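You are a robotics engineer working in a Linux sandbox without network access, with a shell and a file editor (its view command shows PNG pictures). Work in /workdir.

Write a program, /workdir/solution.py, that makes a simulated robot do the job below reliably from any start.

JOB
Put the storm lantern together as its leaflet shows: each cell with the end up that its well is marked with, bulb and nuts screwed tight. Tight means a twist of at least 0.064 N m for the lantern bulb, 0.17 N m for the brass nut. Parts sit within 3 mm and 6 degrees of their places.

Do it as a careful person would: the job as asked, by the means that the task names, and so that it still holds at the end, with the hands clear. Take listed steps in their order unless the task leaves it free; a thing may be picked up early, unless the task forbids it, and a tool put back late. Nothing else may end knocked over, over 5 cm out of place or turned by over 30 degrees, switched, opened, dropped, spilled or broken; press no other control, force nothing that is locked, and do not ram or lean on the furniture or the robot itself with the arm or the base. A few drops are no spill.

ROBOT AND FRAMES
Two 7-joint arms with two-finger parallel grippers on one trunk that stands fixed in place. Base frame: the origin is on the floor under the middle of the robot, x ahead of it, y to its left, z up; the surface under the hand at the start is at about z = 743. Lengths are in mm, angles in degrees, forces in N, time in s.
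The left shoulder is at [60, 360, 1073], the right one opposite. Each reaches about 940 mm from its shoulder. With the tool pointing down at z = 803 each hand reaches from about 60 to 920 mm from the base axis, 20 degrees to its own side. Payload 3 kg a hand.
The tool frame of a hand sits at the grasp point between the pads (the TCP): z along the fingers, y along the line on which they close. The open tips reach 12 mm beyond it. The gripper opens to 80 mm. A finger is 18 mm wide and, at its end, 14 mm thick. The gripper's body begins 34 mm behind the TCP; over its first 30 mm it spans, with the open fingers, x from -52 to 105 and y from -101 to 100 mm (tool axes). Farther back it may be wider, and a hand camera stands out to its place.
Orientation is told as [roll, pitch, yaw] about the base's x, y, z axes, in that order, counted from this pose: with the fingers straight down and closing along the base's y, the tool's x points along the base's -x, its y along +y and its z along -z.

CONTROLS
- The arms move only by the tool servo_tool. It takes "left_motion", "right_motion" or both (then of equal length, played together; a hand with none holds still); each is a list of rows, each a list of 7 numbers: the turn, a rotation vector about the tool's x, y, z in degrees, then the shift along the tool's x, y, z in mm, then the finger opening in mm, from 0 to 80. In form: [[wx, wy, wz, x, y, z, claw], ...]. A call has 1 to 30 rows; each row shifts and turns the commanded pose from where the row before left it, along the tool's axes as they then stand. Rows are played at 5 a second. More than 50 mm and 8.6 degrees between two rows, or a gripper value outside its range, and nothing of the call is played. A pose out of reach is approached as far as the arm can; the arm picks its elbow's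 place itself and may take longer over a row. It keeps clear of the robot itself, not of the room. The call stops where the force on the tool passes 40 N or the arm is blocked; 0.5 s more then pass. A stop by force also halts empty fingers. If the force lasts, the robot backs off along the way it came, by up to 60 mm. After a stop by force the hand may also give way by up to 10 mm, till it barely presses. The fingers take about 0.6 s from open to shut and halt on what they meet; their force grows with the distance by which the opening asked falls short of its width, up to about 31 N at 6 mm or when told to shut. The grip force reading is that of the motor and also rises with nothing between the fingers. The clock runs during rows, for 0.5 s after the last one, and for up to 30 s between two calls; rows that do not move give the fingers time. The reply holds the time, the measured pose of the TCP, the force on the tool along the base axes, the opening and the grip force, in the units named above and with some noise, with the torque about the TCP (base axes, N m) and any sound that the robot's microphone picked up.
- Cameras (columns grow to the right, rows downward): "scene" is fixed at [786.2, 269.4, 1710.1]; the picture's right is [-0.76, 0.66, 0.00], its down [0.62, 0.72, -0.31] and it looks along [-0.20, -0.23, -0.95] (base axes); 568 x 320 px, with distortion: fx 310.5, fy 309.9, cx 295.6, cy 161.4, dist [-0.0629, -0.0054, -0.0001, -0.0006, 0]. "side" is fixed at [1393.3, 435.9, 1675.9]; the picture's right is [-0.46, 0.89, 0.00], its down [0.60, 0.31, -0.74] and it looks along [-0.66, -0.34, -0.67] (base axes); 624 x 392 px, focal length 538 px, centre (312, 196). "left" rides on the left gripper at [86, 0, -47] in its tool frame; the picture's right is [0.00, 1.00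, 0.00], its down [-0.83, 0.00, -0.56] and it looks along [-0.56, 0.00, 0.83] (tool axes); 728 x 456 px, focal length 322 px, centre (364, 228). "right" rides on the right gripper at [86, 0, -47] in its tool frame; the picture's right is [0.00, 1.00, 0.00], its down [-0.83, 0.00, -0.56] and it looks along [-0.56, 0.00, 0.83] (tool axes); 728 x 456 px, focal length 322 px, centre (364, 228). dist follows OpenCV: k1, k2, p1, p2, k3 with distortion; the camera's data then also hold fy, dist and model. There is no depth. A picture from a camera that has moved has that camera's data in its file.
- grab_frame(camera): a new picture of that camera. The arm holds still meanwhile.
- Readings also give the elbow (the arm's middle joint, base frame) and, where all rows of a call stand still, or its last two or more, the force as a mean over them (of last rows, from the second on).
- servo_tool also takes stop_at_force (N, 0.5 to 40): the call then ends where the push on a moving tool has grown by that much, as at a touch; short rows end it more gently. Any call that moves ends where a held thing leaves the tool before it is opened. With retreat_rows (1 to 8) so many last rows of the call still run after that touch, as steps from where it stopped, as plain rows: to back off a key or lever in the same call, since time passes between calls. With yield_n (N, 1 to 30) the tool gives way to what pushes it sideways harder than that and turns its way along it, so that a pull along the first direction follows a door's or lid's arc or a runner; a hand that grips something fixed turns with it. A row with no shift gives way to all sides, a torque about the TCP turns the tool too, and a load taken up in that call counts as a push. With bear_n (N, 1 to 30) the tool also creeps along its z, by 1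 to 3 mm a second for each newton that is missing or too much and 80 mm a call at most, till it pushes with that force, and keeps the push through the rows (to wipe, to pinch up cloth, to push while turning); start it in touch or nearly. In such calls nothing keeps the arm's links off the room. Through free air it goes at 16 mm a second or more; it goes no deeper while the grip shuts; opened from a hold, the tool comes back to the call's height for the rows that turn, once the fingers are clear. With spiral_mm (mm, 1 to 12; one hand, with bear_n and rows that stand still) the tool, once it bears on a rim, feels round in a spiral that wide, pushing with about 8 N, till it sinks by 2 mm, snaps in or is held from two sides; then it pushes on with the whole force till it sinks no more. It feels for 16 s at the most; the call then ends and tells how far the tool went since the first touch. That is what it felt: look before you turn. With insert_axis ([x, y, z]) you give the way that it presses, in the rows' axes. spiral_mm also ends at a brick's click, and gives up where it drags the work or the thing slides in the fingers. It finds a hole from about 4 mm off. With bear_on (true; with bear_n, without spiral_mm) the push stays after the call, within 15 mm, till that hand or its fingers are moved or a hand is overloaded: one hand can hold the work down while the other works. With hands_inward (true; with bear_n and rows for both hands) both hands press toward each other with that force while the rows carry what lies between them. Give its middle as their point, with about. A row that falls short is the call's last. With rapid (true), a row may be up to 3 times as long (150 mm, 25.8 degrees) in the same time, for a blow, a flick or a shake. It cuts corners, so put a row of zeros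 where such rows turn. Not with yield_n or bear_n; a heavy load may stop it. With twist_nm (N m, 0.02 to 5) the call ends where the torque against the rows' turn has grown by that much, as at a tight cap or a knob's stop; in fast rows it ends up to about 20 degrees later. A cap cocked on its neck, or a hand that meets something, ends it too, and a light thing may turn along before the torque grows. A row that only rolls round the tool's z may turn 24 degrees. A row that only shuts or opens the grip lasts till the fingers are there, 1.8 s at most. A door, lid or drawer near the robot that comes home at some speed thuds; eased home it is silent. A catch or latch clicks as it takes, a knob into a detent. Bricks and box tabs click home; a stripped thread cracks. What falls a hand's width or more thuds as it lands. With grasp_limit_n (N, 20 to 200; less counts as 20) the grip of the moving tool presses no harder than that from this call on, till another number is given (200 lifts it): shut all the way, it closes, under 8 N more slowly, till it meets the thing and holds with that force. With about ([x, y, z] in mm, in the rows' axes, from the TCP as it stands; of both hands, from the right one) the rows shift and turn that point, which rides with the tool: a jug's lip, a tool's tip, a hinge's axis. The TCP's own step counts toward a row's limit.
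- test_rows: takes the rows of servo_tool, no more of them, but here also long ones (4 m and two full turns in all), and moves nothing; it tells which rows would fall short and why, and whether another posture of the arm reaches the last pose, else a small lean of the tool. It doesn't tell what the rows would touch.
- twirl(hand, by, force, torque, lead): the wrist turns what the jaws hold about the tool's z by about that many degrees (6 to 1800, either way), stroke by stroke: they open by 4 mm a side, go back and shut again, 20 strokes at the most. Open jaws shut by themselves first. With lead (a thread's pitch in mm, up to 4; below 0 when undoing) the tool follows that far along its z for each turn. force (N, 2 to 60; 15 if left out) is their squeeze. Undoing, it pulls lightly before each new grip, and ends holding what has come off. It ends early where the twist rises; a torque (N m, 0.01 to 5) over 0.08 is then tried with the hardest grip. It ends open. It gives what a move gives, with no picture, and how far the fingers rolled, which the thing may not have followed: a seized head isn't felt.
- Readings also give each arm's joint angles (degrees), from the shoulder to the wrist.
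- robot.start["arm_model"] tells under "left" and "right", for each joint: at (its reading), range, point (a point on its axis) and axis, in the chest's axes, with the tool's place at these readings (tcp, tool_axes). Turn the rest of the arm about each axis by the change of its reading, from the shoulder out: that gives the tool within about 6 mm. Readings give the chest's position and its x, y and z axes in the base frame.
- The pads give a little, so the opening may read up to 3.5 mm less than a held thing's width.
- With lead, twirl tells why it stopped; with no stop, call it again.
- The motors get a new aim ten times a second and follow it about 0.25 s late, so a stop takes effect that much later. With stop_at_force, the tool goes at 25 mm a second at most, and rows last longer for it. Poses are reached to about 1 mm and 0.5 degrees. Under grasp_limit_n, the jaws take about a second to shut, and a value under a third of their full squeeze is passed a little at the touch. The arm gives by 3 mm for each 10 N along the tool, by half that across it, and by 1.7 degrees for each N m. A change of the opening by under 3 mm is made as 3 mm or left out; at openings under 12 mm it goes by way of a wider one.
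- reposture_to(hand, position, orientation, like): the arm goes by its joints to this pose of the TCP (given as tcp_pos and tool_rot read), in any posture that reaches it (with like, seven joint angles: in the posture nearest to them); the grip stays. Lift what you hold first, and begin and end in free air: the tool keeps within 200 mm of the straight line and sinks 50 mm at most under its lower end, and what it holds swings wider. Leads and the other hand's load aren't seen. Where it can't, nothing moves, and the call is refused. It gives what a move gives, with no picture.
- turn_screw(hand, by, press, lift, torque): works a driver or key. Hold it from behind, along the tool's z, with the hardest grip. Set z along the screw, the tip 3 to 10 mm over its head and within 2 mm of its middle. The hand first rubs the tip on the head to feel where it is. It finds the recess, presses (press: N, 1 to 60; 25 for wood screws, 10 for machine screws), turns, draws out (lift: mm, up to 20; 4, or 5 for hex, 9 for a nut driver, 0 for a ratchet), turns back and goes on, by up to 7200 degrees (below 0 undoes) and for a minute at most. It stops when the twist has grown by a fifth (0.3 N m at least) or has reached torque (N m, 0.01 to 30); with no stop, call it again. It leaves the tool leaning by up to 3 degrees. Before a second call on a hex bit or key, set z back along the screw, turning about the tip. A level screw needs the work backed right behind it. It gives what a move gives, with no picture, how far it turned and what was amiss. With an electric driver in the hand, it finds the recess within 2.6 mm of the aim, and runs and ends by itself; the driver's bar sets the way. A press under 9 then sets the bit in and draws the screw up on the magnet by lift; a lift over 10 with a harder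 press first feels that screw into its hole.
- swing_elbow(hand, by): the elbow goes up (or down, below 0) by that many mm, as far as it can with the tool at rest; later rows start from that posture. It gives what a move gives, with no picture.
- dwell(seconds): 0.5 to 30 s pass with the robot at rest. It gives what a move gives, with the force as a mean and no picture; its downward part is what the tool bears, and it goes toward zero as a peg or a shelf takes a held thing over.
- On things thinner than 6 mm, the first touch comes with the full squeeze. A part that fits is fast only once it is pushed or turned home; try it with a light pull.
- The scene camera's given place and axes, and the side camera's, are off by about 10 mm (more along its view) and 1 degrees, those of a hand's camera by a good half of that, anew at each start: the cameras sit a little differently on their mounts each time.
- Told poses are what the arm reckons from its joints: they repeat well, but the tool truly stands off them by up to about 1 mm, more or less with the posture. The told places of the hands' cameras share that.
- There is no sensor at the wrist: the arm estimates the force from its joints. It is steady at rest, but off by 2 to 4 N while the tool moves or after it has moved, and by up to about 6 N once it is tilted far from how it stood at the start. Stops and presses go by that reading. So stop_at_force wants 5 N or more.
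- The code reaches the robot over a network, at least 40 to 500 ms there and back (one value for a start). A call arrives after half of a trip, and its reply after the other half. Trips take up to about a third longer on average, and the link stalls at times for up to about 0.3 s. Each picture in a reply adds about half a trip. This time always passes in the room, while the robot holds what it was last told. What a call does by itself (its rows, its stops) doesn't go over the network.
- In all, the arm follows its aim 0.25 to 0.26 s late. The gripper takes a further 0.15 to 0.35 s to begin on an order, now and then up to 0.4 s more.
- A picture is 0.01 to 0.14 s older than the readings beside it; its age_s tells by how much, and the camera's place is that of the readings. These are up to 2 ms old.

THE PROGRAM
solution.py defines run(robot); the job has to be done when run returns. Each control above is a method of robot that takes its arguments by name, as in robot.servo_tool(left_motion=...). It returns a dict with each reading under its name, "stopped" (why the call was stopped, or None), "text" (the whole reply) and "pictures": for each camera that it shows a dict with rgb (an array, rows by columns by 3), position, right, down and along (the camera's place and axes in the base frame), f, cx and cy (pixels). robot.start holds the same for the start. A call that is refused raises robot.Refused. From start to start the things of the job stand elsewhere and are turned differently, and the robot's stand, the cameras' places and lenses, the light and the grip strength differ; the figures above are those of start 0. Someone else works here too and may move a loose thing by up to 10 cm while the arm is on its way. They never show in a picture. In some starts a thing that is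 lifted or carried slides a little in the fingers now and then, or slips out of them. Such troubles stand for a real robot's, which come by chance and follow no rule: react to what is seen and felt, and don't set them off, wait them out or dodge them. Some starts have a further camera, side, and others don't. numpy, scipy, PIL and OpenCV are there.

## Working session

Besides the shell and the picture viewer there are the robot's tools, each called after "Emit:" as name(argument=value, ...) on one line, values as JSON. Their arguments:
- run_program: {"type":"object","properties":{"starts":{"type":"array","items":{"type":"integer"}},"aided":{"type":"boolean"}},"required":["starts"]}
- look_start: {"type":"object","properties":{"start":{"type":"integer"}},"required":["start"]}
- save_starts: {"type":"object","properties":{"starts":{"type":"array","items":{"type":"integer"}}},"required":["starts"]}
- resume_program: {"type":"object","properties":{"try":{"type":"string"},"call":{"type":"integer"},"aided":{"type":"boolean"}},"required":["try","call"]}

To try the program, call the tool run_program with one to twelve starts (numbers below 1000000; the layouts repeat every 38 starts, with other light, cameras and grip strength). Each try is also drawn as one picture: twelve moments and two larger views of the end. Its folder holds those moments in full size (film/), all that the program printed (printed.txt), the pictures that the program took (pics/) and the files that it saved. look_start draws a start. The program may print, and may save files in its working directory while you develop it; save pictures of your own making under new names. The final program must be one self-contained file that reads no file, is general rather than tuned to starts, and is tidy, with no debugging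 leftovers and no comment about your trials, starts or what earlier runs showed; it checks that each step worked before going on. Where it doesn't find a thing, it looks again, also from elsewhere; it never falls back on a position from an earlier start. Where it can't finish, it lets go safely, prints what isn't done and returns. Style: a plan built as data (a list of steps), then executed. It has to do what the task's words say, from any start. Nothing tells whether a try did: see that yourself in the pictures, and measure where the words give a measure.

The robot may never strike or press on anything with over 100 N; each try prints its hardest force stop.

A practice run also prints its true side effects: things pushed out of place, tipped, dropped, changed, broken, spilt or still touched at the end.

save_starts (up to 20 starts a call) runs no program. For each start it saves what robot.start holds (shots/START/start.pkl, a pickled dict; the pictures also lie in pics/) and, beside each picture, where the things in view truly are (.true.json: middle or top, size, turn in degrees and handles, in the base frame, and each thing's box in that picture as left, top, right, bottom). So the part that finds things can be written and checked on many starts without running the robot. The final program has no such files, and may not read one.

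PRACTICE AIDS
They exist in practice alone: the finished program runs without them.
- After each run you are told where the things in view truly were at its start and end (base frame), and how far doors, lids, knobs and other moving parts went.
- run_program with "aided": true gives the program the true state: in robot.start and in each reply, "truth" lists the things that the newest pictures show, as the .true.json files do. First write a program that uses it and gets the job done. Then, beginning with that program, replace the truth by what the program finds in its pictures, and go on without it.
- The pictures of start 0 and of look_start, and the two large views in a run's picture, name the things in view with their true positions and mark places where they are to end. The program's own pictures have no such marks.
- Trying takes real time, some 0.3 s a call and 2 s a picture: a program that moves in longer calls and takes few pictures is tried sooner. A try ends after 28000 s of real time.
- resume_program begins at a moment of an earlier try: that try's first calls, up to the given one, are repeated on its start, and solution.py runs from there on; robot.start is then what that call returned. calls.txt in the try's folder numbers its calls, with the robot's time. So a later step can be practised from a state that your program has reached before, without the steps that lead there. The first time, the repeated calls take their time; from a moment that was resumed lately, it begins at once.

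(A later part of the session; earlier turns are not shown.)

```bash
cd /workdir/dev; cat p5_plan.py
```

```text
# ---------------------------------------------------------------- choosing grips

PASSING = 100.0                 # how far back a hand starts and ends when a part is passed on


@dataclass
class Grasp:
    arm: Arm
    hold: np.ndarray            # the part's pose in the tool frame
    width: float
    opening: float
    cost: float


@dataclass
class Route:
    """How a part gets into the hand that puts it in: straight, or by way of the other hand or the table."""
    part: Part
    grasp: Grasp                # None where the part is in a hand already
    cost: float = 0.0
    take: np.ndarray = None     # the other hand's hold
    lay: np.ndarray = None      # where the part is put down to be taken anew


def levelled(pose):
    """The pose of a round part, spun so that its y axis is level."""
    return pose @ turn(bearing(-pose[2, :2] if np.hypot(*pose[2, :2]) > 0.03 else pose[0, :2]) * Z)


def strain(arm, tool, joints):
    """Cost of a posture near the end of the arm's reach or of a joint's range."""
    stretch = np.linalg.norm(tool[:3, 3] - 207 * tool[:3, 2] - arm.shoulder)
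    return 0.004 * stretch + 0.12 * max(0, stretch - 755) + 0.25 * max(0, 30 - arm.joint_room(joints))


class Planner:
    """Chooses grips and tool poses that keep the hands clear of everything else."""

    def __init__(self, bench):
        self.bench = bench

    def grasps(self, arm, part, options):
        """Which of the (hold, width) options the arm can take the part with where it lies, the best first."""
        points, own = self.bench.obstacles(part), part.cloud
        close = points[np.linalg.norm(points - part.middle, axis=1) < 260]
        pose = levelled(part.pose) if part.kind.round else part.pose
        found = [self.rate_grasp(arm, part, pose @ inverse(hold), width, points, close, own) for hold, width in options]
        return sorted(filter(None, found), key=lambda grasp: grasp.cost)

    def all_grasps(self, part):
        return [grasp for arm in self.bench.arms for grasp in self.grasps(arm, part, part.kind.holds)]

    def rate_grasp(self, arm, part, tool, width, points, close, own):
        lean = angle_between(tool[:3, 2], -Z)
        if lean > 57 or abs(tool[2, 1]) > 0.3:
            return None
        opening = min(OPEN, width + 16)
        sink = max(0, TABLE + 1.5 - hand_corners(tool, finger_boxes(opening))[:, 2].min())
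        tool = tool @ shift(0, 0, sink / tool[2, 2])
        joints = arm.posture(tool) if sink < 6 else None
        if joints is None or hand_gap(tool, finger_boxes(opening), own) < 0.8:
            return None
        way = [tool, tool @ shift(0, 0, -30), tool @ shift(0, 0, -65), tool @ shift(0, 0, -LOOKOUT),
               moved(tool, 50 * Z), moved(tool @ shift(0, 0, -LOOKOUT), 60 * Z)]
        gap = min(hand_gap(pose, finger_boxes(opening), close) for pose in way)
        if gap < 6:
            opening -= 8
            gap = min(hand_gap(pose, finger_boxes(opening), close) for pose in way) - 1
        headroom = min(arm.link_gap(joints, points + back * tool[:3, 2]) for back in (0, 50, LOOKOUT))
        if gap < 1.5 or headroom < 3 or arm.posture(at_height(tool, TABLE + 240)) is None:
            return None
        sight = segment_gap(apply(way[1], CAMERA), part.middle, close) if len(close) else 40
        bumps = sum(distance(tool, bump) < 130 and np.linalg.norm(turn_between(tool, bump)) < 28 for bump in self.bench.bumps)
        cost = (0.15 * lean + max(0, 14 - gap) + 0.6 * max(0, 25 - headroom) + 0.4 * max(0, 20 - sight) + 25 * bumps
                + strain(arm, tool, joints) + 0.2 * self.bench.overhang(tool, finger_boxes(opening)))
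        return Grasp(arm, inverse(tool) @ part.pose, width, opening, cost)

    def seating(self, arm, hold, width, place):
        """(cost, spin about the seat's axis, height above the seat to let go at), or None."""
        base, kind, points = self.bench.base.pose, place.kind, self.bench.obstacles(place.part)
        seat, drops = base @ place.seat, place.drops
        points = points[(np.linalg.norm(points[:, :2] - seat[:2, 3], axis=1) < 170) & (points[:, 2] > TABLE + DECK - 4)]
        local = apply(inverse(base), points)
        rods = (local[:, 2] > DECK + 10) & (np.hypot(np.abs(local[:, 0]) - ROD_X, local[:, 1]) < 4)
        rods &= np.linalg.norm(points[:, :2] - seat[:2, 3], axis=1) > 5
        boxes, best = finger_boxes(width + 7), None
        over = max(place.entry + place.looks[0][1] + 3, HIGH + 3 - apply(seat, kind.shape.cloud)[:, 2].min())
        spins = range(0, 360, 5 if kind.round else 180)
        if place.thread:
            spins = place.thread.stroke / 2 - bearing(inverse(hold)[:3, 0]) + np.array([0, 180])
        for spin in spins:
            tool = seat @ turn(spin * Z) @ inverse(hold)
            joints = arm.posture(tool)
            if joints is None or arm.posture(moved(tool, over * Z)) is None:
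                continue
            cost = strain(arm, tool, joints)
            if place.thread:
                cost += 0.2 * max(0, place.thread.stroke + 60 - arm.roll_room(joints))
            room = min(hand_gap(moved(tool, rise * Z), boxes, points[rods]) for rise in range(drops[-1], 130, 25))
            for drop in drops[::-1]:
                pose = moved(tool, drop * Z)
                room = min(room, hand_gap(pose, boxes, points[rods]))
                if room < 3.5 or hand_gap(pose, boxes, points[~rods & (local[:, 2] < 150 if place.thread else True)]) < 1.3:
                    break
                option = cost + 0.3 * drop + max(0, 11 - room), spin, drop
                best = min(option, best or option)
        return best

    def pairings(self, giver, give, take, width, least=0.3):
        """Tool poses (giver's, taker's) that pass a part from one hold to the other above the origin; best first."""
        taker, boxes, options, pairs = self.bench.other(giver), finger_boxes(width + 16), [], []
        hand = hand_shape(round(width) + 16).cloud
        for spin in range(0, 360, 90):
            across = spun_like(take, np.eye(4)) @ turn(spin * Z) @ inverse(spun_like(give, np.eye(4)))
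            room = min(hand_gap(pose, boxes, hand) for pose in (across, inverse(across)))
            for swing, lean, roll in product((65, 90, 115), (45, 62, 76, 90), range(0, 360, 30)) if room > least else ():
                pose = turn(-np.sign(taker.shoulder[1]) * swing * Z) @ turn((180 - lean) * Y) @ turn(roll * Z)
                pair = pose @ across, pose
                depth = -min(hand_corners(tool, boxes)[:, 2].min() for tool in pair)
                slant = max(angle_between(tool[:3, 2], -Z) for tool in pair)
                options.append((0.1 * (depth + slant) + 0.5 * max(0, 8 - room) + 4 * abs(across[1, 1]), pair))
        for cost, pair in sorted(options, key=lambda option: option[0])[:60]:
            tools = [moved(tool, (520, 0, TABLE + 170)) for tool in pair]
            postures = [arm.posture(tool) for arm, tool in zip((giver, taker), tools)]
            if all(joints is not None for joints in postures):
                pairs.append((cost + sum(map(strain, (giver, taker), tools, postures)), pair))
        return [pair for _, pair in sorted(pairs, key=lambda option: option[0])]

    def meeting(self, giver, take):
        """Tool poses (giver's, taker's) for passing the held part on, low over a free piece of the table; or None."""
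        bench, arms = self.bench, (giver, self.bench.other(giver))
        points, boxes = bench.obstacles()[::2], finger_boxes(giver.width + 16)
        pairs = self.pairings(giver, giver.hold, take, giver.width)[:8]

        def cost(spot):
            to_lantern, to_middle = (np.linalg.norm(spot[:2] - at[:2]) for at in (bench.base.middle, np.array((540, 20))))
            return spot[2] + 2 * max(0, 150 - to_lantern) + 0.3 * to_middle

        def clear(arm, tool):
            if bench.overhang(tool, boxes) or hand_gap(tool, boxes, points) < 22:
                return False
            joints = arm.posture(tool)
            return joints is not None and arm.joint_room(joints) > 8 and arm.link_gap(joints, points) > 20
        spots = np.mgrid[420:700:45, -90:120:40, TABLE + 90:TABLE + 480:30].reshape(3, -1).T
        for spot, pair in product(sorted(spots, key=cost), pairs):
            if all(clear(arm, moved(tool, spot) @ shift(0, 0, -back)) for back in (PASSING, 0, 50) for arm, tool in zip(arms, pair)):
                return [moved(tool, spot) for tool in pair]
        return None

    def route(self, part, place):
        """The cheapest way to get the part into a hand that can seat it, without putting it down, or None."""
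        kind, routes = part.kind, []
        straight = place.straight_holds()
        final, width = straight[0]
        for arm in self.bench.arms:
            if not kind.round:
                for grasp in self.grasps(arm, part, straight):
                    seating = self.seating(arm, grasp.hold, width, place)
                    routes += [Route(part, grasp, grasp.cost + seating[0])] if seating else []
                continue
            seating = self.seating(arm, final, width, place)
            if not seating:
                continue
            routes += [Route(part, grasp, grasp.cost + seating[0]) for grasp in self.grasps(arm, part, straight)[:1]]
            if part.pose[2, 2] * place.seat[2, 2] < 0.5:
                routes += self.passing_routes(self.bench.other(arm), part, final, width, seating[0])
        return min(routes, key=lambda route: route.cost, default=None)

    def passing_routes(self, giver, part, take, width, cost):
        """The best route by which the giver picks the part and passes it on; hands that meet in a V can do so low."""
        def total(grasp):
            return cost + grasp.cost + 0.3 * angle_between(grasp.hold[:3, :3] @ take[2, :3], Z) - 30
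        tried = []
        for grasp in sorted(self.grasps(giver, part, [option for option in part.kind.holds if option[1] == width]), key=total):
            sort = np.round(inverse(grasp.hold)[2, [0, 2, 3]] * (5, 5, 0.2)).tolist()
            if sort not in tried and self.pairings(giver, grasp.hold, take, width, 3):
                return [Route(part, grasp, total(grasp), take=take)]
            tried.append(sort)
        return []

    def spots(self, part):
        """Free places on the table for a part, the handiest first."""
        bench, radius = self.bench, np.hypot(*(part.cloud - part.middle)[:, :2].T).max() * (1 if part.kind.round else 0.72)
        points = bench.obstacles(part)[:-1, :2]
        grid = np.mgrid[200:950:20, -450:350:20].reshape(2, -1).T
        inside = -bench.outside(grid) - radius
        room = cKDTree(points).query(grid)[0] - radius
        reach = np.sort([np.linalg.norm(grid - arm.shoulder[:2], axis=1) for arm in bench.arms], axis=0)
        cost = (0.5 * np.maximum(0, 50 - room) + 0.3 * np.maximum(0, 25 - inside) + 0.2 * np.maximum(0, reach[0] - 730)
                + 0.1 * np.maximum(0, reach[1] - 740) + 0.01 * np.linalg.norm(grid - part.middle[:2], axis=1))
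        order = [k for k in np.argsort(cost) if room[k] > 12 and inside[k] > max(-30, 15 - radius)]
        chosen = []
        for spot in grid[order]:
            if all(np.linalg.norm(spot - other) > 45 for other in chosen):
                chosen.append(spot)
        return chosen[:8]

    def lay_down(self, arm, part, hold, width, wanted):
        """A pose on the table for the part, held like this, at which `wanted()` comes true; or None."""
        points = self.bench.obstacles(part)
        others = cKDTree(points[:, :2])
        for spot in self.spots(part):
            options = []
            for tilt in part.kind.tilts:
                for yaw in range(0, 360, 30):
                    pose = shift(spot, TABLE) @ turn(yaw * Z) @ part.kind.resting(tilt)
                    pose = pose @ turn(-bearing(hold[2, :2]) * Z) if tilt % 180 else pose
                    with part.supposed_at(pose):
                        room = others.query(part.cloud[::4, :2])[0].min()
                        grasp = room > 10 and self.rate_grasp(arm, part, pose @ inverse(hold), width, points, points, part.cloud)
                    options += [(grasp.cost + 0.3 * max(0, 25 - room), pose)] if grasp else []
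                if options:
                    break
            for _, pose in sorted(options, key=lambda option: option[0])[:4]:
                with part.supposed_at(pose):
                    if wanted():
                        return pose
        return None

    def shifting(self, part, wanted):
        """A route that lays the part elsewhere on the table, so that `wanted()` comes true; or None."""
        grasps = [grasp for arm in self.bench.arms for grasp in self.grasps(arm, part, part.kind.holds)[:2]]
        for grasp in sorted(grasps, key=lambda grasp: grasp.cost):
            lay = self.lay_down(grasp.arm, part, grasp.hold, grasp.width, wanted)
            if lay is not None:
                return Route(part, grasp, grasp.cost, lay=lay)
        return None

    def next_route(self, parts, place):
        """How to go on with getting one of the parts to the seat: straight, by the table, or by making room."""
        routes = list(filter(None, (self.route(part, place) for part in parts)))
        routes = routes or list(filter(None, (self.shifting(part, lambda: self.route(part, place)) for part in parts)))
        if routes:
            return min(routes, key=lambda route: route.cost)
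        pairs = [(np.linalg.norm(part.middle - other.middle), part, other)
                 for part in parts if not self.all_grasps(part) for other in self.bench.standing(*parts) if not other.placed]
        for _, part, other in sorted(pairs, key=lambda pair: pair[0])[:3]:
            route = self.shifting(other, lambda: self.all_grasps(part))
            if route:
                return route
        return None

    def onward(self, arm, place):
        """How to go on with a part that is in a hand already."""
        part, (final, width) = arm.held, place.straight_holds()[0]
        if part.kind is place.kind:
            if arm.hold[2, 2] * place.seat[2, 2] < -0.9 and self.seating(arm, arm.hold, arm.width, place):
                return Route(part, None)
            if (part.kind.round and abs(arm.width - width) < 4 and self.pairings(arm, arm.hold, final, width)
                    and self.seating(self.bench.other(arm), final, width, place)):
                return Route(part, None, take=final)
        return Route(part, None, lay=self.anywhere(arm))

    def anywhere(self, arm):
        """A pose on the table for the held part: at rest if the hand can lay it so, else as it hangs."""
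        part = arm.held
        pose = self.lay_down(arm, part, arm.hold, arm.width, lambda: True)
        if pose is None:
            points, boxes = self.bench.obstacles(), arm.boxes()
            down = TABLE + 2 - hand_corners(arm.tool, boxes)[:, 2].min()
            steps = [np.r_[spot - part.middle[:2], down] for spot in self.spots(part)]
            pose = moved(part.pose, max(steps, key=lambda step: hand_gap(moved(arm.tool, step), boxes, points)))
        return pose

    # -- making room

    def hidden(self, part):
        """Whether the lantern, built where it was found, would keep both hands from a loose part."""
        bench, loose = self.bench, self.bench.parts
        bench.parts = [Part(KINDS[name], bench.home @ shift(0, 0, z)) for name, z in (('globe', GLOBE_SEAT), ('hood', HOOD_SEAT))]
        with bench.base.supposed_at(bench.home):
            hidden = not any(self.grasps(arm, part, part.kind.holds) for arm in bench.arms)
        bench.parts = loose
        return hidden

    def slide(self, start, fars, yaws, cost, wanted):
        """(grasp, goal) for sliding the base to the cheapest pose round `start` at which `wanted()` comes true; or None."""
        bench, base, options = self.bench, self.bench.base, []
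        others, outline = cKDTree(bench.obstacles(base)[:, :2]), BASE.cloud[::7]
        for far, way, yaw in product(fars, range(0, 360, 15), yaws):
            goal = moved(start, far * heading(way)) @ turn(yaw * Z)
            room = min(others.query(apply(between(base.pose, goal, share), outline)[:, :2])[0].min() for share in (0.3, 0.6, 1))
            if room > 6 and bench.outside(goal[None, :3, 3]) < -30:
                options.append((cost(goal) + 0.5 * max(0, 16 - room), goal))
        grasps = sorted(self.all_grasps(base), key=lambda grasp: grasp.cost)
        for _, goal in sorted(options, key=lambda option: option[0])[:12]:
            with base.supposed_at(goal):
                able = [grasp for grasp in grasps if self.grasps(grasp.arm, base, [(grasp.hold, grasp.width)])]
                if able and wanted():
                    return able[0], goal
        return None

    def slide_aside(self, part):
        """A slide of the base out of the way to a part, or None."""
        base = self.bench.base
        with base.supposed_at(moved(base.pose, -500 * Z)):
            tools = [(grasp.arm, part.pose @ inverse(grasp.hold)) for grasp in self.all_grasps(part)]
        reaches = [(arm, tool, arm.posture(tool)) for arm, tool in tools]

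        def cost(goal):
            points = apply(goal, BASE.cloud[::4])
            room = max(min(hand_gap(tool, finger_boxes(OPEN), points), arm.link_gap(joints, points)) for arm, tool, joints in reaches)
            return 0.05 * distance(goal, base.pose) - min(room, 25)
        return self.slide(base.pose, (44, 70, 100), (-60, -25, 0, 25, 60), cost, lambda: self.all_grasps(part)) if reaches else None

    def slide_home(self):
        """A slide of the base to near where it was found, with both rods in an arm's reach; None if it stands so."""
        bench = self.bench

        def cost(goal):
            rods = apply(goal, [(ROD_X, 0, 0), (-ROD_X, 0, 0), (0, 35, 0), (0, -35, 0)])[:, :2]
            stretch = min(np.linalg.norm(rods - arm.shoulder[:2], axis=1).max() for arm in bench.arms)
            return max(0, stretch - 785) + 0.02 * (distance(goal, bench.home) + abs(turn_between(bench.home, goal)[2]))
        if cost(bench.base.pose) < 0.5:
            return None
        return self.slide(bench.home, (5, 20, 32, 42), (-14, 0, 12, 24), cost, lambda: True)
```

```bash
cd /workdir/dev; cat p6_hands.py
```

```text
# ---------------------------------------------------------------- handling parts

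class Hands:
    """Takes parts up, passes them from hand to hand and puts them down."""

    def __init__(self, bench):
        self.bench, self.planner = bench, Planner(bench)

    def shut_on(self, arm, kind, width):
        arm.grip(0)
        found = arm.width
        if not -5 < found - width < 3:
            arm.grip(width + 12)
            raise Trouble(f'the fingers shut to {found:.0f} mm where the {kind.name} should be')

    def close_on(self, arm, part, width):
        self.shut_on(arm, part.kind, width)
        DEBUG('closed', part.kind.name, arm.width, arm.reply[arm.side + '_finger_force'], arm.force)
        arm.held, arm.hold, arm.held_width = part, inverse(arm.tool) @ part.pose, arm.width

    def let_go(self, arm, room):
        arm.held = None
        arm.grip(arm.width + room)

    def withdraw(self, arm, back=30.0):
        stopped = arm.follow([arm.aim @ shift(0, 0, -back)], step=15)
        if stopped:
            raise Trouble(f'the {arm.side} arm {stopped}')
        self.bench.rise(arm)

    def close_in(self, part, grasp):
        """Bring the open fingers round a part on the table; returns False where it turns out to lie elsewhere."""
        bench, arm, planned, views = self.bench, grasp.arm, part.pose, []

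        def tool(back):
            return part.pose @ inverse(grasp.hold) @ shift(0, 0, -back)

        def creep(*backs):
            try:
                arm.creep(*map(tool, backs))
            except Trouble:
                bench.bumps.append(tool(0))
                raise
        arm.grip(grasp.opening)
        bench.go_over(arm, tool(LOOKOUT))
        for way in ((LOOKOUT, 40), (30, 0)):
            views.append(arm.look())
            there = bench.confirm(part, views)
            DEBUG('pick look', part.kind.name, P(part.pose), part.score)
            if not there or distance(planned, part.pose) > 4:
                self.withdraw(arm, 0)
                if not there:
                    bench.seek(part, views[-1:])
                return False
            creep(*way)
        return True

    def pick(self, part, grasp):
        """Take a part from the table; returns whether it lay there."""
        if not self.close_in(part, grasp):
            return False
        arm = grasp.arm
        self.close_on(arm, part, grasp.width)
        arm.move(moved(arm.aim, 45 * Z), step=15)
        self.regard(arm, arm.look())
        return True

    def slide_base(self, grasp, goal):
        """Take the empty base by two of its wells and slide it over the table."""
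        arm, base = grasp.arm, self.bench.base
        if not self.close_in(base, grasp):
            return
        self.shut_on(arm, base.kind, grasp.width)
        hold = inverse(arm.aim) @ upright(base.pose, TABLE)
        try:
            arm.move(moved(arm.aim, 2 * Z), moved(goal, 2 * Z) @ inverse(hold), goal @ inverse(hold), step=5)
        finally:
            base.pose = arm.tool @ hold
            arm.grip(grasp.opening)
        self.withdraw(arm)
        self.bench.sight_lantern([arm.look()])

    def regard(self, arm, view):
        """Measure in a picture how the part sits in the fingers."""
        part = arm.held
        for reach, slack in ((6, 1), (24, 3)):
            spread = slack * np.array([1.0, 3.0, 1.5, 2.0, 0.4, 1.0])
            motion, score = fit([(part.kind.shape, view.tool @ arm.hold)], [view], view.tool, spread, reach=reach)
            change = inverse(view.tool) @ motion @ view.tool
            DEBUG('regard', part.kind.name, change[:3, 3], turn_between(np.eye(4), change), score)
            if score > part.kind.least_score:
                arm.hold = spun_like(change @ arm.hold, arm.hold) if part.kind.round else change @ arm.hold
                part.pose = arm.tool @ arm.hold
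                return
        raise Trouble(f'it does not show how the {part.kind.name} sits in the fingers')

    def pass_on(self, giver, take):
        """Pass the held part to the other hand; returns that arm."""
        bench, part, taker = self.bench, giver.held, self.bench.other(giver)
        poses = self.planner.meeting(giver, take)
        if not poses:
            raise Trouble(f'the {part.kind.name} cannot be passed on as it is held')
        DEBUG('meeting', P(poses[0]), P(poses[1]))
        bench.go(giver, poses[0])
        self.regard(giver, giver.look())
        hold, seen, views = spun_like(take, inverse(poses[1]) @ part.pose), part.pose, []
        taker.grip(giver.width + 16)
        bench.travel(taker, seen @ inverse(hold) @ shift(0, 0, -PASSING))
        for back in (75, 30):
            taker.creep(seen @ inverse(hold) @ shift(0, 0, -back))
            views.append(taker.look())
            motion, score = fit([(part.kind.shape, seen)], views, taker.tool, (1, 1, 0, 2, 2, 2),
                                [(hand_shape(round(giver.width)), giver.tool)], reach=8)
            DEBUG('pass', (inverse(taker.tool) @ motion @ taker.tool)[:3, :3] @ Z, (motion @ seen - seen)[:3, 3], score)
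            seen = spun_like(motion @ seen, seen)
        if score < part.kind.least_score:
            raise Trouble(f'the {taker.side} hand does not see the {part.kind.name} in the other hand')
        taker.creep(seen @ inverse(hold))
        part.pose = seen
        self.close_on(taker, part, giver.width)
        self.let_go(giver, 16)
        giver.move(giver.aim @ shift(0, 0, -PASSING), step=20)
        self.regard(taker, taker.look())
        return taker

    def put_down(self, arm, pose):
        """Set the held part on the table."""
        part = arm.held

        def tool(rise):
            return moved(pose, rise * Z) @ inverse(arm.hold)
        self.bench.go(arm, tool(30))
        self.regard(arm, arm.look())
        arm.creep(tool(8))
        arm.follow([tool(-2)], step=1.5, stop_at_force=6)
        self.let_go(arm, 12)
        part.pose = pose
        self.withdraw(arm)

    def fetch(self, place):
        """Get a part for the place into a hand that can seat it; returns that arm."""
        bench, kind = self.bench, place.kind
        for _ in range(7):
            arm = next((arm for arm in bench.arms if arm.held), None)
            if arm:
                route = self.planner.onward(arm, place)
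            else:
                if all(part.placed for part in bench.parts if part.kind is kind):
                    bench.parts.append(bench.search(kind))
                route = self.planner.next_route([part for part in bench.parts if part.kind is kind and not part.placed], place)
                if not route:
                    raise Trouble(f'no hand can get at the {kind.name}')
                arm = route.grasp.arm
                DEBUG('route', route.part.kind.name, arm.side, P(route.part.pose), route.cost, route.grasp.width, route.take is not None, route.lay is not None)
                if not self.pick(route.part, route.grasp):
                    continue
            if route.lay is None:
                return arm if route.take is None else self.pass_on(arm, route.take)
            self.put_down(arm, route.lay)
        raise Trouble(f'no hand can bring the {kind.name} to its place')

    def back_off(self):
        """Take both hands clear of whatever they are at; returns the parts that have left the fingers."""
        bench, lost, reply = self.bench, [], self.bench.robot.dwell(seconds=1)
        for arm in bench.arms:
            arm.take(reply)
            arm.aim = arm.tool
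            if arm.held and arm.width < arm.held_width - 4:
                lost.append(arm.held)
                arm.held = None
        for arm in sorted(bench.arms, key=lambda arm: bool(arm.held)):
            if distance(arm.tool, bench.other(arm).tool) < PASSING - 10:
                self.withdraw(arm, PASSING)
            elif not bench.parked(arm):
                self.withdraw(arm, 0 if arm.held else 30)
        return lost

    def empty(self):
        for arm in self.bench.arms:
            if arm.held:
                self.put_down(arm, self.planner.anywhere(arm))

    def retire(self):
        """Put down what is held, and park both arms."""
        self.back_off()
        self.empty()
        for arm in self.bench.arms:
            self.bench.park(arm)
```

```bash
cd /workdir/dev; cat p7_job.py p8_run.py dbg.py
```

```text
# ---------------------------------------------------------------- the job

SEATED = 3.5        # most that a picture shows a seated part above its seat
PROBES = [np.zeros(3)] + [far * heading(angle + 33 * far) for far in (0.9, 1.8) for angle in range(0, 360, 60)]


class Job:
    """The actions that the plan's steps are made of."""

    def __init__(self, bench):
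        self.bench, self.hands = bench, Hands(bench)

    def seat(self, place):
        return self.bench.base.pose @ place.seat

    def height(self, arm, place):
        """Of the held part above its seat."""
        if arm.width < arm.held_width - 4:
            raise Trouble(f'the {place.kind.name} has left the fingers')
        return arm.held.pose[2, 3] - self.seat(place)[2, 3]

    # -- getting there

    def approach(self, arm, place, hold, spin):
        """Come over the place from above, looking again and again at the lantern and at what the hand holds."""
        bench, views = self.bench, []

        def tool(aside, rise):
            pose = moved(self.seat(place) @ turn(spin * Z), (place.entry + rise) * Z) @ inverse(arm.hold if arm.held else hold)
            options = [pose @ shift(0, share * aside, 0) for share in (1, 0.7, 0.4)]
            return next((option for option in options if arm.posture(moved(option, 15 * Z)) is not None), pose)
        bench.go_over(arm, tool(*place.looks[0]))
        bench.sight_lantern([arm.look()], arm.held)
        for aside, rise in place.looks:
            (arm.move if aside else arm.creep)(tool(aside, rise))
            views.append(arm.look())
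            if arm.held:
                self.hands.regard(arm, views[-1])
            bench.sight_lantern(views, arm.held)
        arm.creep(tool(0, 3))

    def hand_for(self, place):
        """(arm, hold, width, spin, height to let go at) for the hand that gets at the place most easily."""
        hold, width = place.straight_holds()[0]
        options = [(self.hands.planner.seating(arm, hold, width, place), arm) for arm in self.bench.arms if not arm.held]
        seating, arm = min(options, key=lambda option: option[0] or (np.inf,))
        if not seating:
            raise Trouble(f'no hand can get at the {place.kind.name}')
        return arm, hold, width, *seating[1:]

    def reach(self, place):
        """The arm whose open fingers are round the part in its place; one is brought there if none is."""
        for arm in self.bench.arms:
            if distance(arm.tool, self.seat(place) @ inverse(place.straight_holds()[0][0])) < 27:
                return arm
        arm, hold, width, spin, drop = self.hand_for(place)
        arm.grip(width + 9)
        self.approach(arm, place, hold, spin)
        arm.creep(moved(arm.aim, (drop - place.entry - 3) * Z))
        return arm

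    def down_to(self, arm, place, rise, speed, force):
        """Feel the held part down to a height above its seat; returns the height that it gets to."""
        stopped = arm.follow([moved(arm.aim, (rise - self.height(arm, place)) * Z)], step=speed, stop_at_force=force)
        DEBUG('down', rise, stopped and stopped[:30], self.height(arm, place), arm.force)
        return self.height(arm, place)

    def enter(self, place):
        """Fetch a part and feel it into its guide; returns the arm and the height to let go at."""
        arm = self.hands.fetch(place)
        seating = self.hands.planner.seating(arm, arm.hold, arm.width, place)
        if not seating:
            raise Trouble(f'the {place.kind.name} cannot be put in as it is held')
        _, spin, drop = seating
        self.approach(arm, place, arm.hold, spin)
        over = arm.aim
        for offset in PROBES:
            if offset.any():
                arm.move(at_height(arm.aim, over[2, 3]), moved(over, offset), step=3)
            if self.down_to(arm, place, place.entry - 7, 1.2, 6) < place.entry - 1.5:
                return arm, drop
        raise Trouble(f'the {place.kind.name} does not go in')

    def settle(self, part, place):
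        place.part, part.pose, part.placed = part, self.seat(place), True

    def release(self, place):
        part = place.part
        place.part, place.turns, part.placed = None, 0.0, False
        return part

    def leave_in(self, arm, place):
        self.settle(arm.held, place)
        self.hands.let_go(arm, 8)

    # -- checking

    def rise_in_picture(self, view, place):
        """How far the picture shows the part above its seat; None if it does not show it there."""
        bench, seat, fits = self.bench, self.seat(place), []
        others = [part.thing for part in bench.lantern() if part is not place.part]
        for rise in (0, 4, 8):
            pose = moved(seat, rise * Z)
            motion, score = fit([(place.kind.shape, pose)], [view], shift(pose[:3, 3]), (1, 1, 0.5, 0.3, 0.3, 3), others, 8)
            fits.append((score, (motion @ pose - seat)[2, 3]))
        score, rise = max(fits)
        DEBUG('inspect', place.kind.name, score, rise, colour_share(Part(place.kind, seat), [view], others))
        return rise if score > place.kind.least_score else None

    def rise_seen(self, arm, place):
        """Take the hand off and see, if need be from three sides, how far the part stands above where it should."""
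        self.hands.withdraw(arm)
        sides = [arm.aim @ shift(0, aside, 0) for aside in (60, -60)]
        rises = []
        for pose in [arm.aim] + [pose for pose in sides if arm.posture(pose) is not None]:
            arm.move(pose)
            view = arm.look()
            self.bench.sight_lantern([view])
            rise = self.rise_in_picture(view, place)
            rises += [] if rise is None else [rise - place.unscrewed]
            if rises and rises[-1] < SEATED:
                break
        return min(rises, default=None)

    def inspect(self, arm, place):
        rise = self.rise_seen(arm, place)
        if rise is None:
            raise Trouble(f'the {place.kind.name} does not show in its seat')
        if rise > SEATED:
            raise Trouble(f'the {place.kind.name} shows {rise:.0f} mm above its seat')

    def look_in(self, place):
        """Bring a free hand over the place, and see how far a part stands above its seat; None if none shows."""
        arm, hold, _, spin, _ = self.hand_for(place)
        arm.grip(OPEN)
        self.bench.go_over(arm, self.seat(place) @ turn(spin * Z) @ inverse(hold))
        return self.rise_seen(arm, place)

    def recover(self, place=None):
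        """Get clear after trouble, and find out where the lantern and any part that has got away are now."""
        bench = self.bench
        lost = self.hands.back_off()
        if bench.lantern_lost:
            bench.seek_lantern()
        if place and place.part and self.look_in(place) is None:
            lost.append(self.release(place))
        for part in lost:
            over_seat = place and part.kind is place.kind and np.hypot(*(part.pose - self.seat(place))[:2, 3]) < 8
            if over_seat and self.look_in(place) is not None:
                self.settle(part, place)
            else:
                bench.seek(part)

    def take_out(self, place):
        """Lift a part that has not gone home, so as to put it in anew."""
        arm = self.reach(place)
        self.hands.close_on(arm, place.part, place.straight_holds()[0][1])
        self.release(place)
        arm.creep(moved(arm.aim, (place.entry + 10) * Z))

    # -- actions

    def bring_in_reach(self, _):
        """Fetch out what the lantern would hide, sliding the empty base aside if need be, and get the rods in reach."""
        bench, hands, planner = self.bench, self.hands, self.hands.planner
        hands.empty()
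        for _ in range(10):
            part = next((part for part in bench.parts if part.kind.holds and planner.hidden(part)), None)
            if not part:
                break
            route = planner.shifting(part, lambda: distance(part.pose, bench.home) > 140 and not planner.hidden(part))
            slide = None if route else planner.slide_aside(part)
            DEBUG('hidden', part.kind.name, P(part.pose), route and P(route.lay), slide and P(slide[1]))
            if slide:
                hands.slide_base(*slide)
            elif not route:
                break
            elif hands.pick(part, route.grasp):
                hands.put_down(route.grasp.arm, route.lay)
        slide = planner.slide_home()
        if slide:
            DEBUG('home', P(slide[1]))
            hands.slide_base(*slide)
            if distance(bench.base.pose, slide[1]) > 5:
                raise Trouble('the base has not come to where it should stand')

    def put_in(self, place):
        if place.part:
            if place.kind is KINDS['cell'] or (self.look_in(place) or 0) < SEATED:
                return
            self.take_out(place)
        arm, drop = self.enter(place)
        if self.height(arm, place) > drop + 6:
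            self.down_to(arm, place, drop + 4, 4, 12)
        height = self.down_to(arm, place, drop or -6, 1.2, 26 if self.height(arm, place) > drop + 6 else 12)
        if height > drop + 3:
            raise Trouble(f'the {place.kind.name} sticks {height:.0f} mm above its seat')
        self.leave_in(arm, place)
        if place.kind is not KINDS['cell']:
            self.inspect(arm, place)

    def press_home(self, place):
        """Push a cell down with the shut fingers, which tells its height as well."""
        self.put_in(place)
        arm = self.reach(place)
        top = place.part.cloud[:, 2].max() + FINGER_REACH
        arm.move(at_height(arm.aim, top + 30))
        arm.grip(0)
        arm.follow([at_height(arm.aim, top + 3)], step=4, stop_at_force=8)
        arm.follow([at_height(arm.aim, top - 8)], step=1.5, stop_at_force=28)
        rise = arm.tool[2, 3] - top
        DEBUG('press', rise, arm.force)
        if not -5 < rise < 3:
            raise Trouble(f'the cell is felt {rise:.0f} mm above its seat')
        self.inspect(arm, place)

    def start_thread(self, place):
        """Set a part on its thread: bear lightly on it, turn and waggle it till it has slid down to where that begins."""
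        if place.part:
            return
        arm, _ = self.enter(place)
        seat = self.seat(place)
        forth = [seat @ turn(-angle * Z) @ inverse(seat) @ arm.aim for angle in range(5, 40, 5)]
        for waggle in (0, 0.3, 0.5, 0.7, 0.7):
            way = [moved(pose, waggle * heading(60 * k)) for k, pose in enumerate(forth[::-1] + forth)] if waggle else forth
            arm.follow([at_height(pose, arm.aim[2, 3]) for pose in way + forth[-1:]], swing=6, bear_n=5)
            height = self.height(arm, place)
            DEBUG('run on', height, arm.force, arm.reply['stopped'])
            if height < place.thread.length + 1.8:
                break
        if height > place.thread.length + 6:
            raise Trouble(f'the {place.kind.name} does not get down to its thread')
        self.leave_in(arm, place)

    def stroke(self, arm, place, most, twist, swing):
        """Turn the part on by one stroke of the wrist; returns the angle at which the twist was reached, or None."""
        thread, seat = place.thread, self.seat(place)
        across = seat @ downward(180 if seat[:3, 0] @ arm.tool[:3, 0] > 0 else 0)
        start = moved(across @ turn(-thread.stroke / 2 * Z), (place.unscrewed + thread.grip) * Z)
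        arm.move(arm.aim @ turn(turn_between(arm.aim, start)[2] * Z), start)
        by = min(most, thread.stroke, 73 * swing, arm.roll_room(arm.joints) - 8)
        width = place.straight_holds()[0][1]
        self.hands.shut_on(arm, place.kind, width)
        slack = arm.torque @ arm.tool[:3, 2]      # the stop counts from this reading, which is chance at rest
        stopped = arm.follow([start @ turn(by * Z)], swing=swing, twist_nm=float(max(0.05, twist + slack)))
        rolled = turn_between(start, arm.tool)[2]
        place.turns += rolled / 360
        DEBUG('stroke', '%.0f %.0f%s lvl %.2f slack %.2f end %.2f turns %.2f' % (by, rolled, '*' if stopped else '', twist, slack, arm.torque @ arm.tool[:3, 2], place.turns), (inverse(seat) @ arm.tool)[:3, 3], arm.force, arm.width, TRUE(arm, place, swing < 8))
        arm.grip(width + 8)
        if stopped and 'torque grew' not in stopped:
            raise Trouble(f'the {arm.side} arm {stopped}')
        return rolled if stopped else None

    def screw(self, place, goal):
        """Turn the part on till it has made so many turns or keeps stalling; returns the arm."""
        self.start_thread(place)
        arm, thread, stalls = self.reach(place), place.thread, 0
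        while place.turns < goal - 0.03 and stalls < (2 if place.turns > thread.turns - 0.03 else 5):
            if stalls or place.turns > thread.turns - 0.55:
                stall = self.stroke(arm, place, 360 * (goal - place.turns), thread.limit, 1.5)
            else:
                stall = self.stroke(arm, place, 360 * (thread.turns - 0.5 - place.turns), thread.limit + 0.06, 8)
            stalls = stalls + 1 if stall is not None and stall < 15 else 0
        if place.turns < thread.turns - 2:
            raise Trouble(f'the {place.kind.name} jams after {place.turns:.1f} turns')
        return arm

    def run_down(self, place):
        """Screw a nut down till it just touches: tightened alone, it would tip the hood."""
        self.inspect(self.screw(place, place.thread.turns), place)

    def tighten(self, place):
        """Turn well past the seat, where the pads slide on the part, and then feel that it bears the twist."""
        for _ in range(3):
            arm = self.screw(place, max(place.turns, place.thread.turns) + 0.65)
            if any(self.stroke(arm, place, 80, place.thread.torque, 1.5) is not None for _ in range(3)):
                self.inspect(arm, place)
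                return
        raise Trouble(f'the {place.kind.name} does not come tight')


# ---------------------------------------------------------------- the plan

@dataclass
class Thread:
    pitch: float
    length: float       # from where it catches down to the seat
    torque: float       # the twist that has to be felt in the end; more than what counts as tight
    limit: float        # the twist at which any turning stops
    stroke: float       # how far the hand can roll among the other parts
    grip: float         # height of the TCP above the part's underside while it is turned

    @property
    def turns(self):
        return self.length / self.pitch


@dataclass
class Place:
    """Where a part belongs, in the frame of the base, and how it gets there."""
    kind: Kind
    seat: np.ndarray
    entry: float                            # height above the seat at which the part meets its guide
    drops: tuple = (0,)                     # heights above the seat at which it may be let go
    looks: tuple = ((0, 45), (0, 8))        # where to aim from: aside along the tool's y, and above the entry
    thread: Thread = None
    part: Part = None                       # what has been put there
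    turns: float = 0.0                      # how far that has been screwed

    @property
    def unscrewed(self):
        """How far a part on the thread still stands above its seat."""
        return max(0.0, self.thread.length - self.turns * self.thread.pitch) if self.thread else 0.0

    def straight_holds(self):
        """The holds with which an upright hand seats the part."""
        return [(hold, width) for hold, width in self.kind.holds if hold[2, 2] * self.seat[2, 2] < -0.99]


@dataclass
class Step:
    title: str
    action: callable
    place: Place
    vital: bool = True      # whether the later steps rest on it
    done: bool = False


def build_plan(marks):
    """The leaflet's steps, with each cell turned as its well is marked."""
    ends = {1: ('plus', shift(0, 0, 7.2)), -1: ('minus', shift(0, 0, 68) @ turn(180 * X))}
    past_it = ((120, 40), (-120, 40), (0, 10))
    lid = Place(KINDS['battery lid'], shift(0, 0, DECK), ROD_TOP - DECK, looks=past_it)
    cone = Place(KINDS['reflector cone'], shift(0, 0, 73.8), 18, (0, 2, 4, 6))
    bulb = Place(KINDS['bulb'], shift(0, 0, 79.7), 12.3, thread=Thread(2.8, 8.1, 0.16, 0.19, 104, 48))
    globe = Place(KINDS['globe'], shift(0, 0, GLOBE_SEAT), 17, looks=((0, 70), (0, 8)))
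    hood = Place(KINDS['hood'], shift(0, 0, HOOD_SEAT), 22, looks=past_it)
    first, second = (Place(KINDS['brass nut'], shift(x, 0, 154.5), 17.5, (6,), thread=Thread(1, 5.95, 0.19, 0.4, 128, 21))
                     for x in (ROD_X, -ROD_X))
    plan = [Step('bring everything within reach', Job.bring_in_reach, None, vital=False)]
    for mark, corner in sorted(zip(marks, CORNERS), reverse=True):
        end, seat = ends[mark]
        well = Place(KINDS['cell'], shift(np.multiply(corner, WELL_XY), 0) @ seat, 41, (2, 4, 6, 9, 12, 15, 18, 21, 24))
        plan += [Step(f'put in a cell with its {end} end up', Job.put_in, well),
                 Step('press that cell home', Job.press_home, well)]
    return plan + [
        Step('put on the battery lid', Job.put_in, lid),
        Step('put on the reflector cone', Job.put_in, cone),
        Step('set the bulb in its socket', Job.start_thread, bulb),
        Step('screw the bulb tight', Job.tighten, bulb),
        Step('put on the globe', Job.put_in, globe),
        Step('put on the hood', Job.put_in, hood),
        Step('set the first nut on its rod', Job.start_thread, first),
        Step('run the first nut down', Job.run_down, first),
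        Step('set the second nut on its rod', Job.start_thread, second),
        Step('run the second nut down', Job.run_down, second),
        Step('screw the second nut tight', Job.tighten, second, vital=False),
        Step('screw the first nut tight', Job.tighten, first, vital=False),
        Step('go over the second nut again', Job.tighten, second, vital=False)]


def attempt(robot, title, action, recover):
    """Try an action up to five times, getting clear in between; returns whether it worked."""
    for number in range(5):
        try:
            if number:
                recover()
            action()
            return True
        except (Trouble, robot.Refused) as trouble:
            print(f'Trouble as I {title}: {trouble}.')
            DEBUG('TROUBLE', TRACE())
    return False


def run(robot):
    bench = Bench(robot)
    job = Job(bench)
    if attempt(robot, 'look over the table', bench.survey, job.recover):
        plan = build_plan(bench.marks)
        for step in plan:
            DEBUG('STEP', step.title, MARK(plan))
            step.done = attempt(robot, step.title, partial(step.action, job, step.place), partial(job.recover, step.place))
            if step.vital and not step.done:
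                break
        left = [step.title for step in plan if not step.done]
    else:
        left = ['the whole job']
    attempt(robot, 'take the hands clear', job.hands.retire, job.hands.back_off)
    print('Not done: ' + '; '.join(left) + '.' if left else 'The lantern is put together.')


import pickle as _pk, time as _tm, os as _os, traceback as _tb
_VIEWS=[]; _LOG=open('log.txt','w')
def DEBUG(*a):
    print('%.0f'%max(x.reply['t'] for x in _B[0].arms), '#%d'%(len(_VIEWS)-1), *[np.round(x,2) if isinstance(x,(float,np.ndarray,np.floating)) else x for x in a],file=_LOG,flush=True)
def look(self):
    r=self.robot.grab_frame(camera=self.side); pic=r['pictures'][self.side]
    v=View(self,pic)
    _VIEWS.append(dict(side=self.side,tool=self.tool.copy(),width=self.width,pic={k:pic[k] for k in pic if k!='rgb'},t=self.reply['t'],mount=self.mount_error.copy(),
        jpg=cv2.imencode('.png',np.asarray(pic['rgb']))[1],truth=r.get('truth'),
        held=self.held and (self.held.kind.name,self.hold.copy()),tag=TAG[0],parts=_B and [(p.kind.name,p.pose.copy(),p.placed) for p in _B[0].standing()]))
    v.n=len(_VIEWS)-1
    return v
Arm.look=look
TAG=['']; _B=[]
def SAVE():
    _pk.dump(_VIEWS,open('views.pkl','wb'))
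def STATE(b,name):
    _pk.dump(dict(t=max(a.reply['t'] for a in b.arms),base=b.base.pose,parts=[(p.kind.name,p.pose,p.placed) for p in b.parts],border=b.border,marks=b.marks,mount=[a.mount_error for a in b.arms],
      arms=[(a.opening,a.held and b.parts.index(a.held),a.hold,a.aim) for a in b.arms]),open(name+'.pkl','wb'))
    DEBUG('STATE',name)
def RESTORE(b,f):
    d=_pk.load(open(f,'rb')); b.base=Part(KINDS['base'],d['base'],True); b.parts=[Part(KINDS[n],p,pl) for n,p,pl in d['parts']]; b.border=d['border']; b.marks=d['marks']; b.home=b.base.pose
    for a,m,(o,h,hold,aim) in zip(b.arms,d['mount'],d['arms']): a.mount_error=m; a.opening=o; a.held=None if h is None else b.parts[h]; a.hold=hold
def P(p): return '[%.1f %.1f %.1f|t%.1f y%.1f]'%(*p[:3,3],angle_between(p[:3,2],Z),bearing(p[:3,0]))

def TRUE(arm,place,gently):
    if not _DEEP[0] or not gently: return ''
    arm.look(); return [(t['name'][-4:],t['yaw'],t['centre'][2],t['tilt']) for t in _VIEWS[-1]['truth'] or [] if t['name'] in('brass nut','lantern bulb','lantern base') and t['centre'][2]>800]
_DEEP=[0]

def TRACE(): return str(__import__('sys').exc_info()[1])+' @ '+' < '.join('%s:%d'%(f.name,f.lineno) for f in _tb.extract_tb(__import__('sys').exc_info()[2])[::-1])
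def MARK(plan):
    b=_B[0]; k=sum(s.done for s in plan); TAG[0]=plan[k].title
    _pk.dump(dict(t=max(a.reply['t'] for a in b.arms),base=b.base.pose,parts=[(p.kind.name,p.pose,p.placed) for p in b.parts],border=b.border,marks=b.marks,mount=[a.mount_error for a in b.arms],
      arms=[(a.opening,a.held and b.parts.index(a.held),a.hold,a.aim) for a in b.arms],k=k,calls=_N[0],
      places=[(0,0)]*_K[0]+[(s.place and s.place.part in b.parts and [b.parts.index(s.place.part)],s.place and s.place.turns) for s in plan]),open('k%02d.pkl'%(k+_K[0]),'wb'))
    return 'k%d call %d'%(k+_K[0],_N[0])
_K=[0]
_N=[0]
class _Counted:
    def __init__(s,r): s.r=r
    def __getattr__(s,n):
        v=getattr(s.r,n)
        if n in('start','Refused'): return v
        def f(**k):
            out=v(**k); _N[0]+=1
            snd=__import__('re').findall(r'[^\n]*(?:sound|microphone|thud|click|crack|hear)[^\n]*',out.get('text',''))
            if out.get('stopped') and not k.get('stop_at_force') and not k.get('twist_nm') or snd: DEBUG('CALL',_N[0],n,out.get('stopped'),snd)
            return out
        return f
_run=run; _init=Bench.__init__
def _binit(s,r): _init(s,r); _B[:]=[s]
Bench.__init__=_binit
def run(robot):
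    t=_tm.time()
    try: _run(_Counted(robot))
    except SystemExit: pass
    except Exception: print(_tb.format_exc()[-900:])
    finally: SAVE(); print('real %.0f cpu %.0f'%(_tm.time()-t,_tm.process_time()))
```

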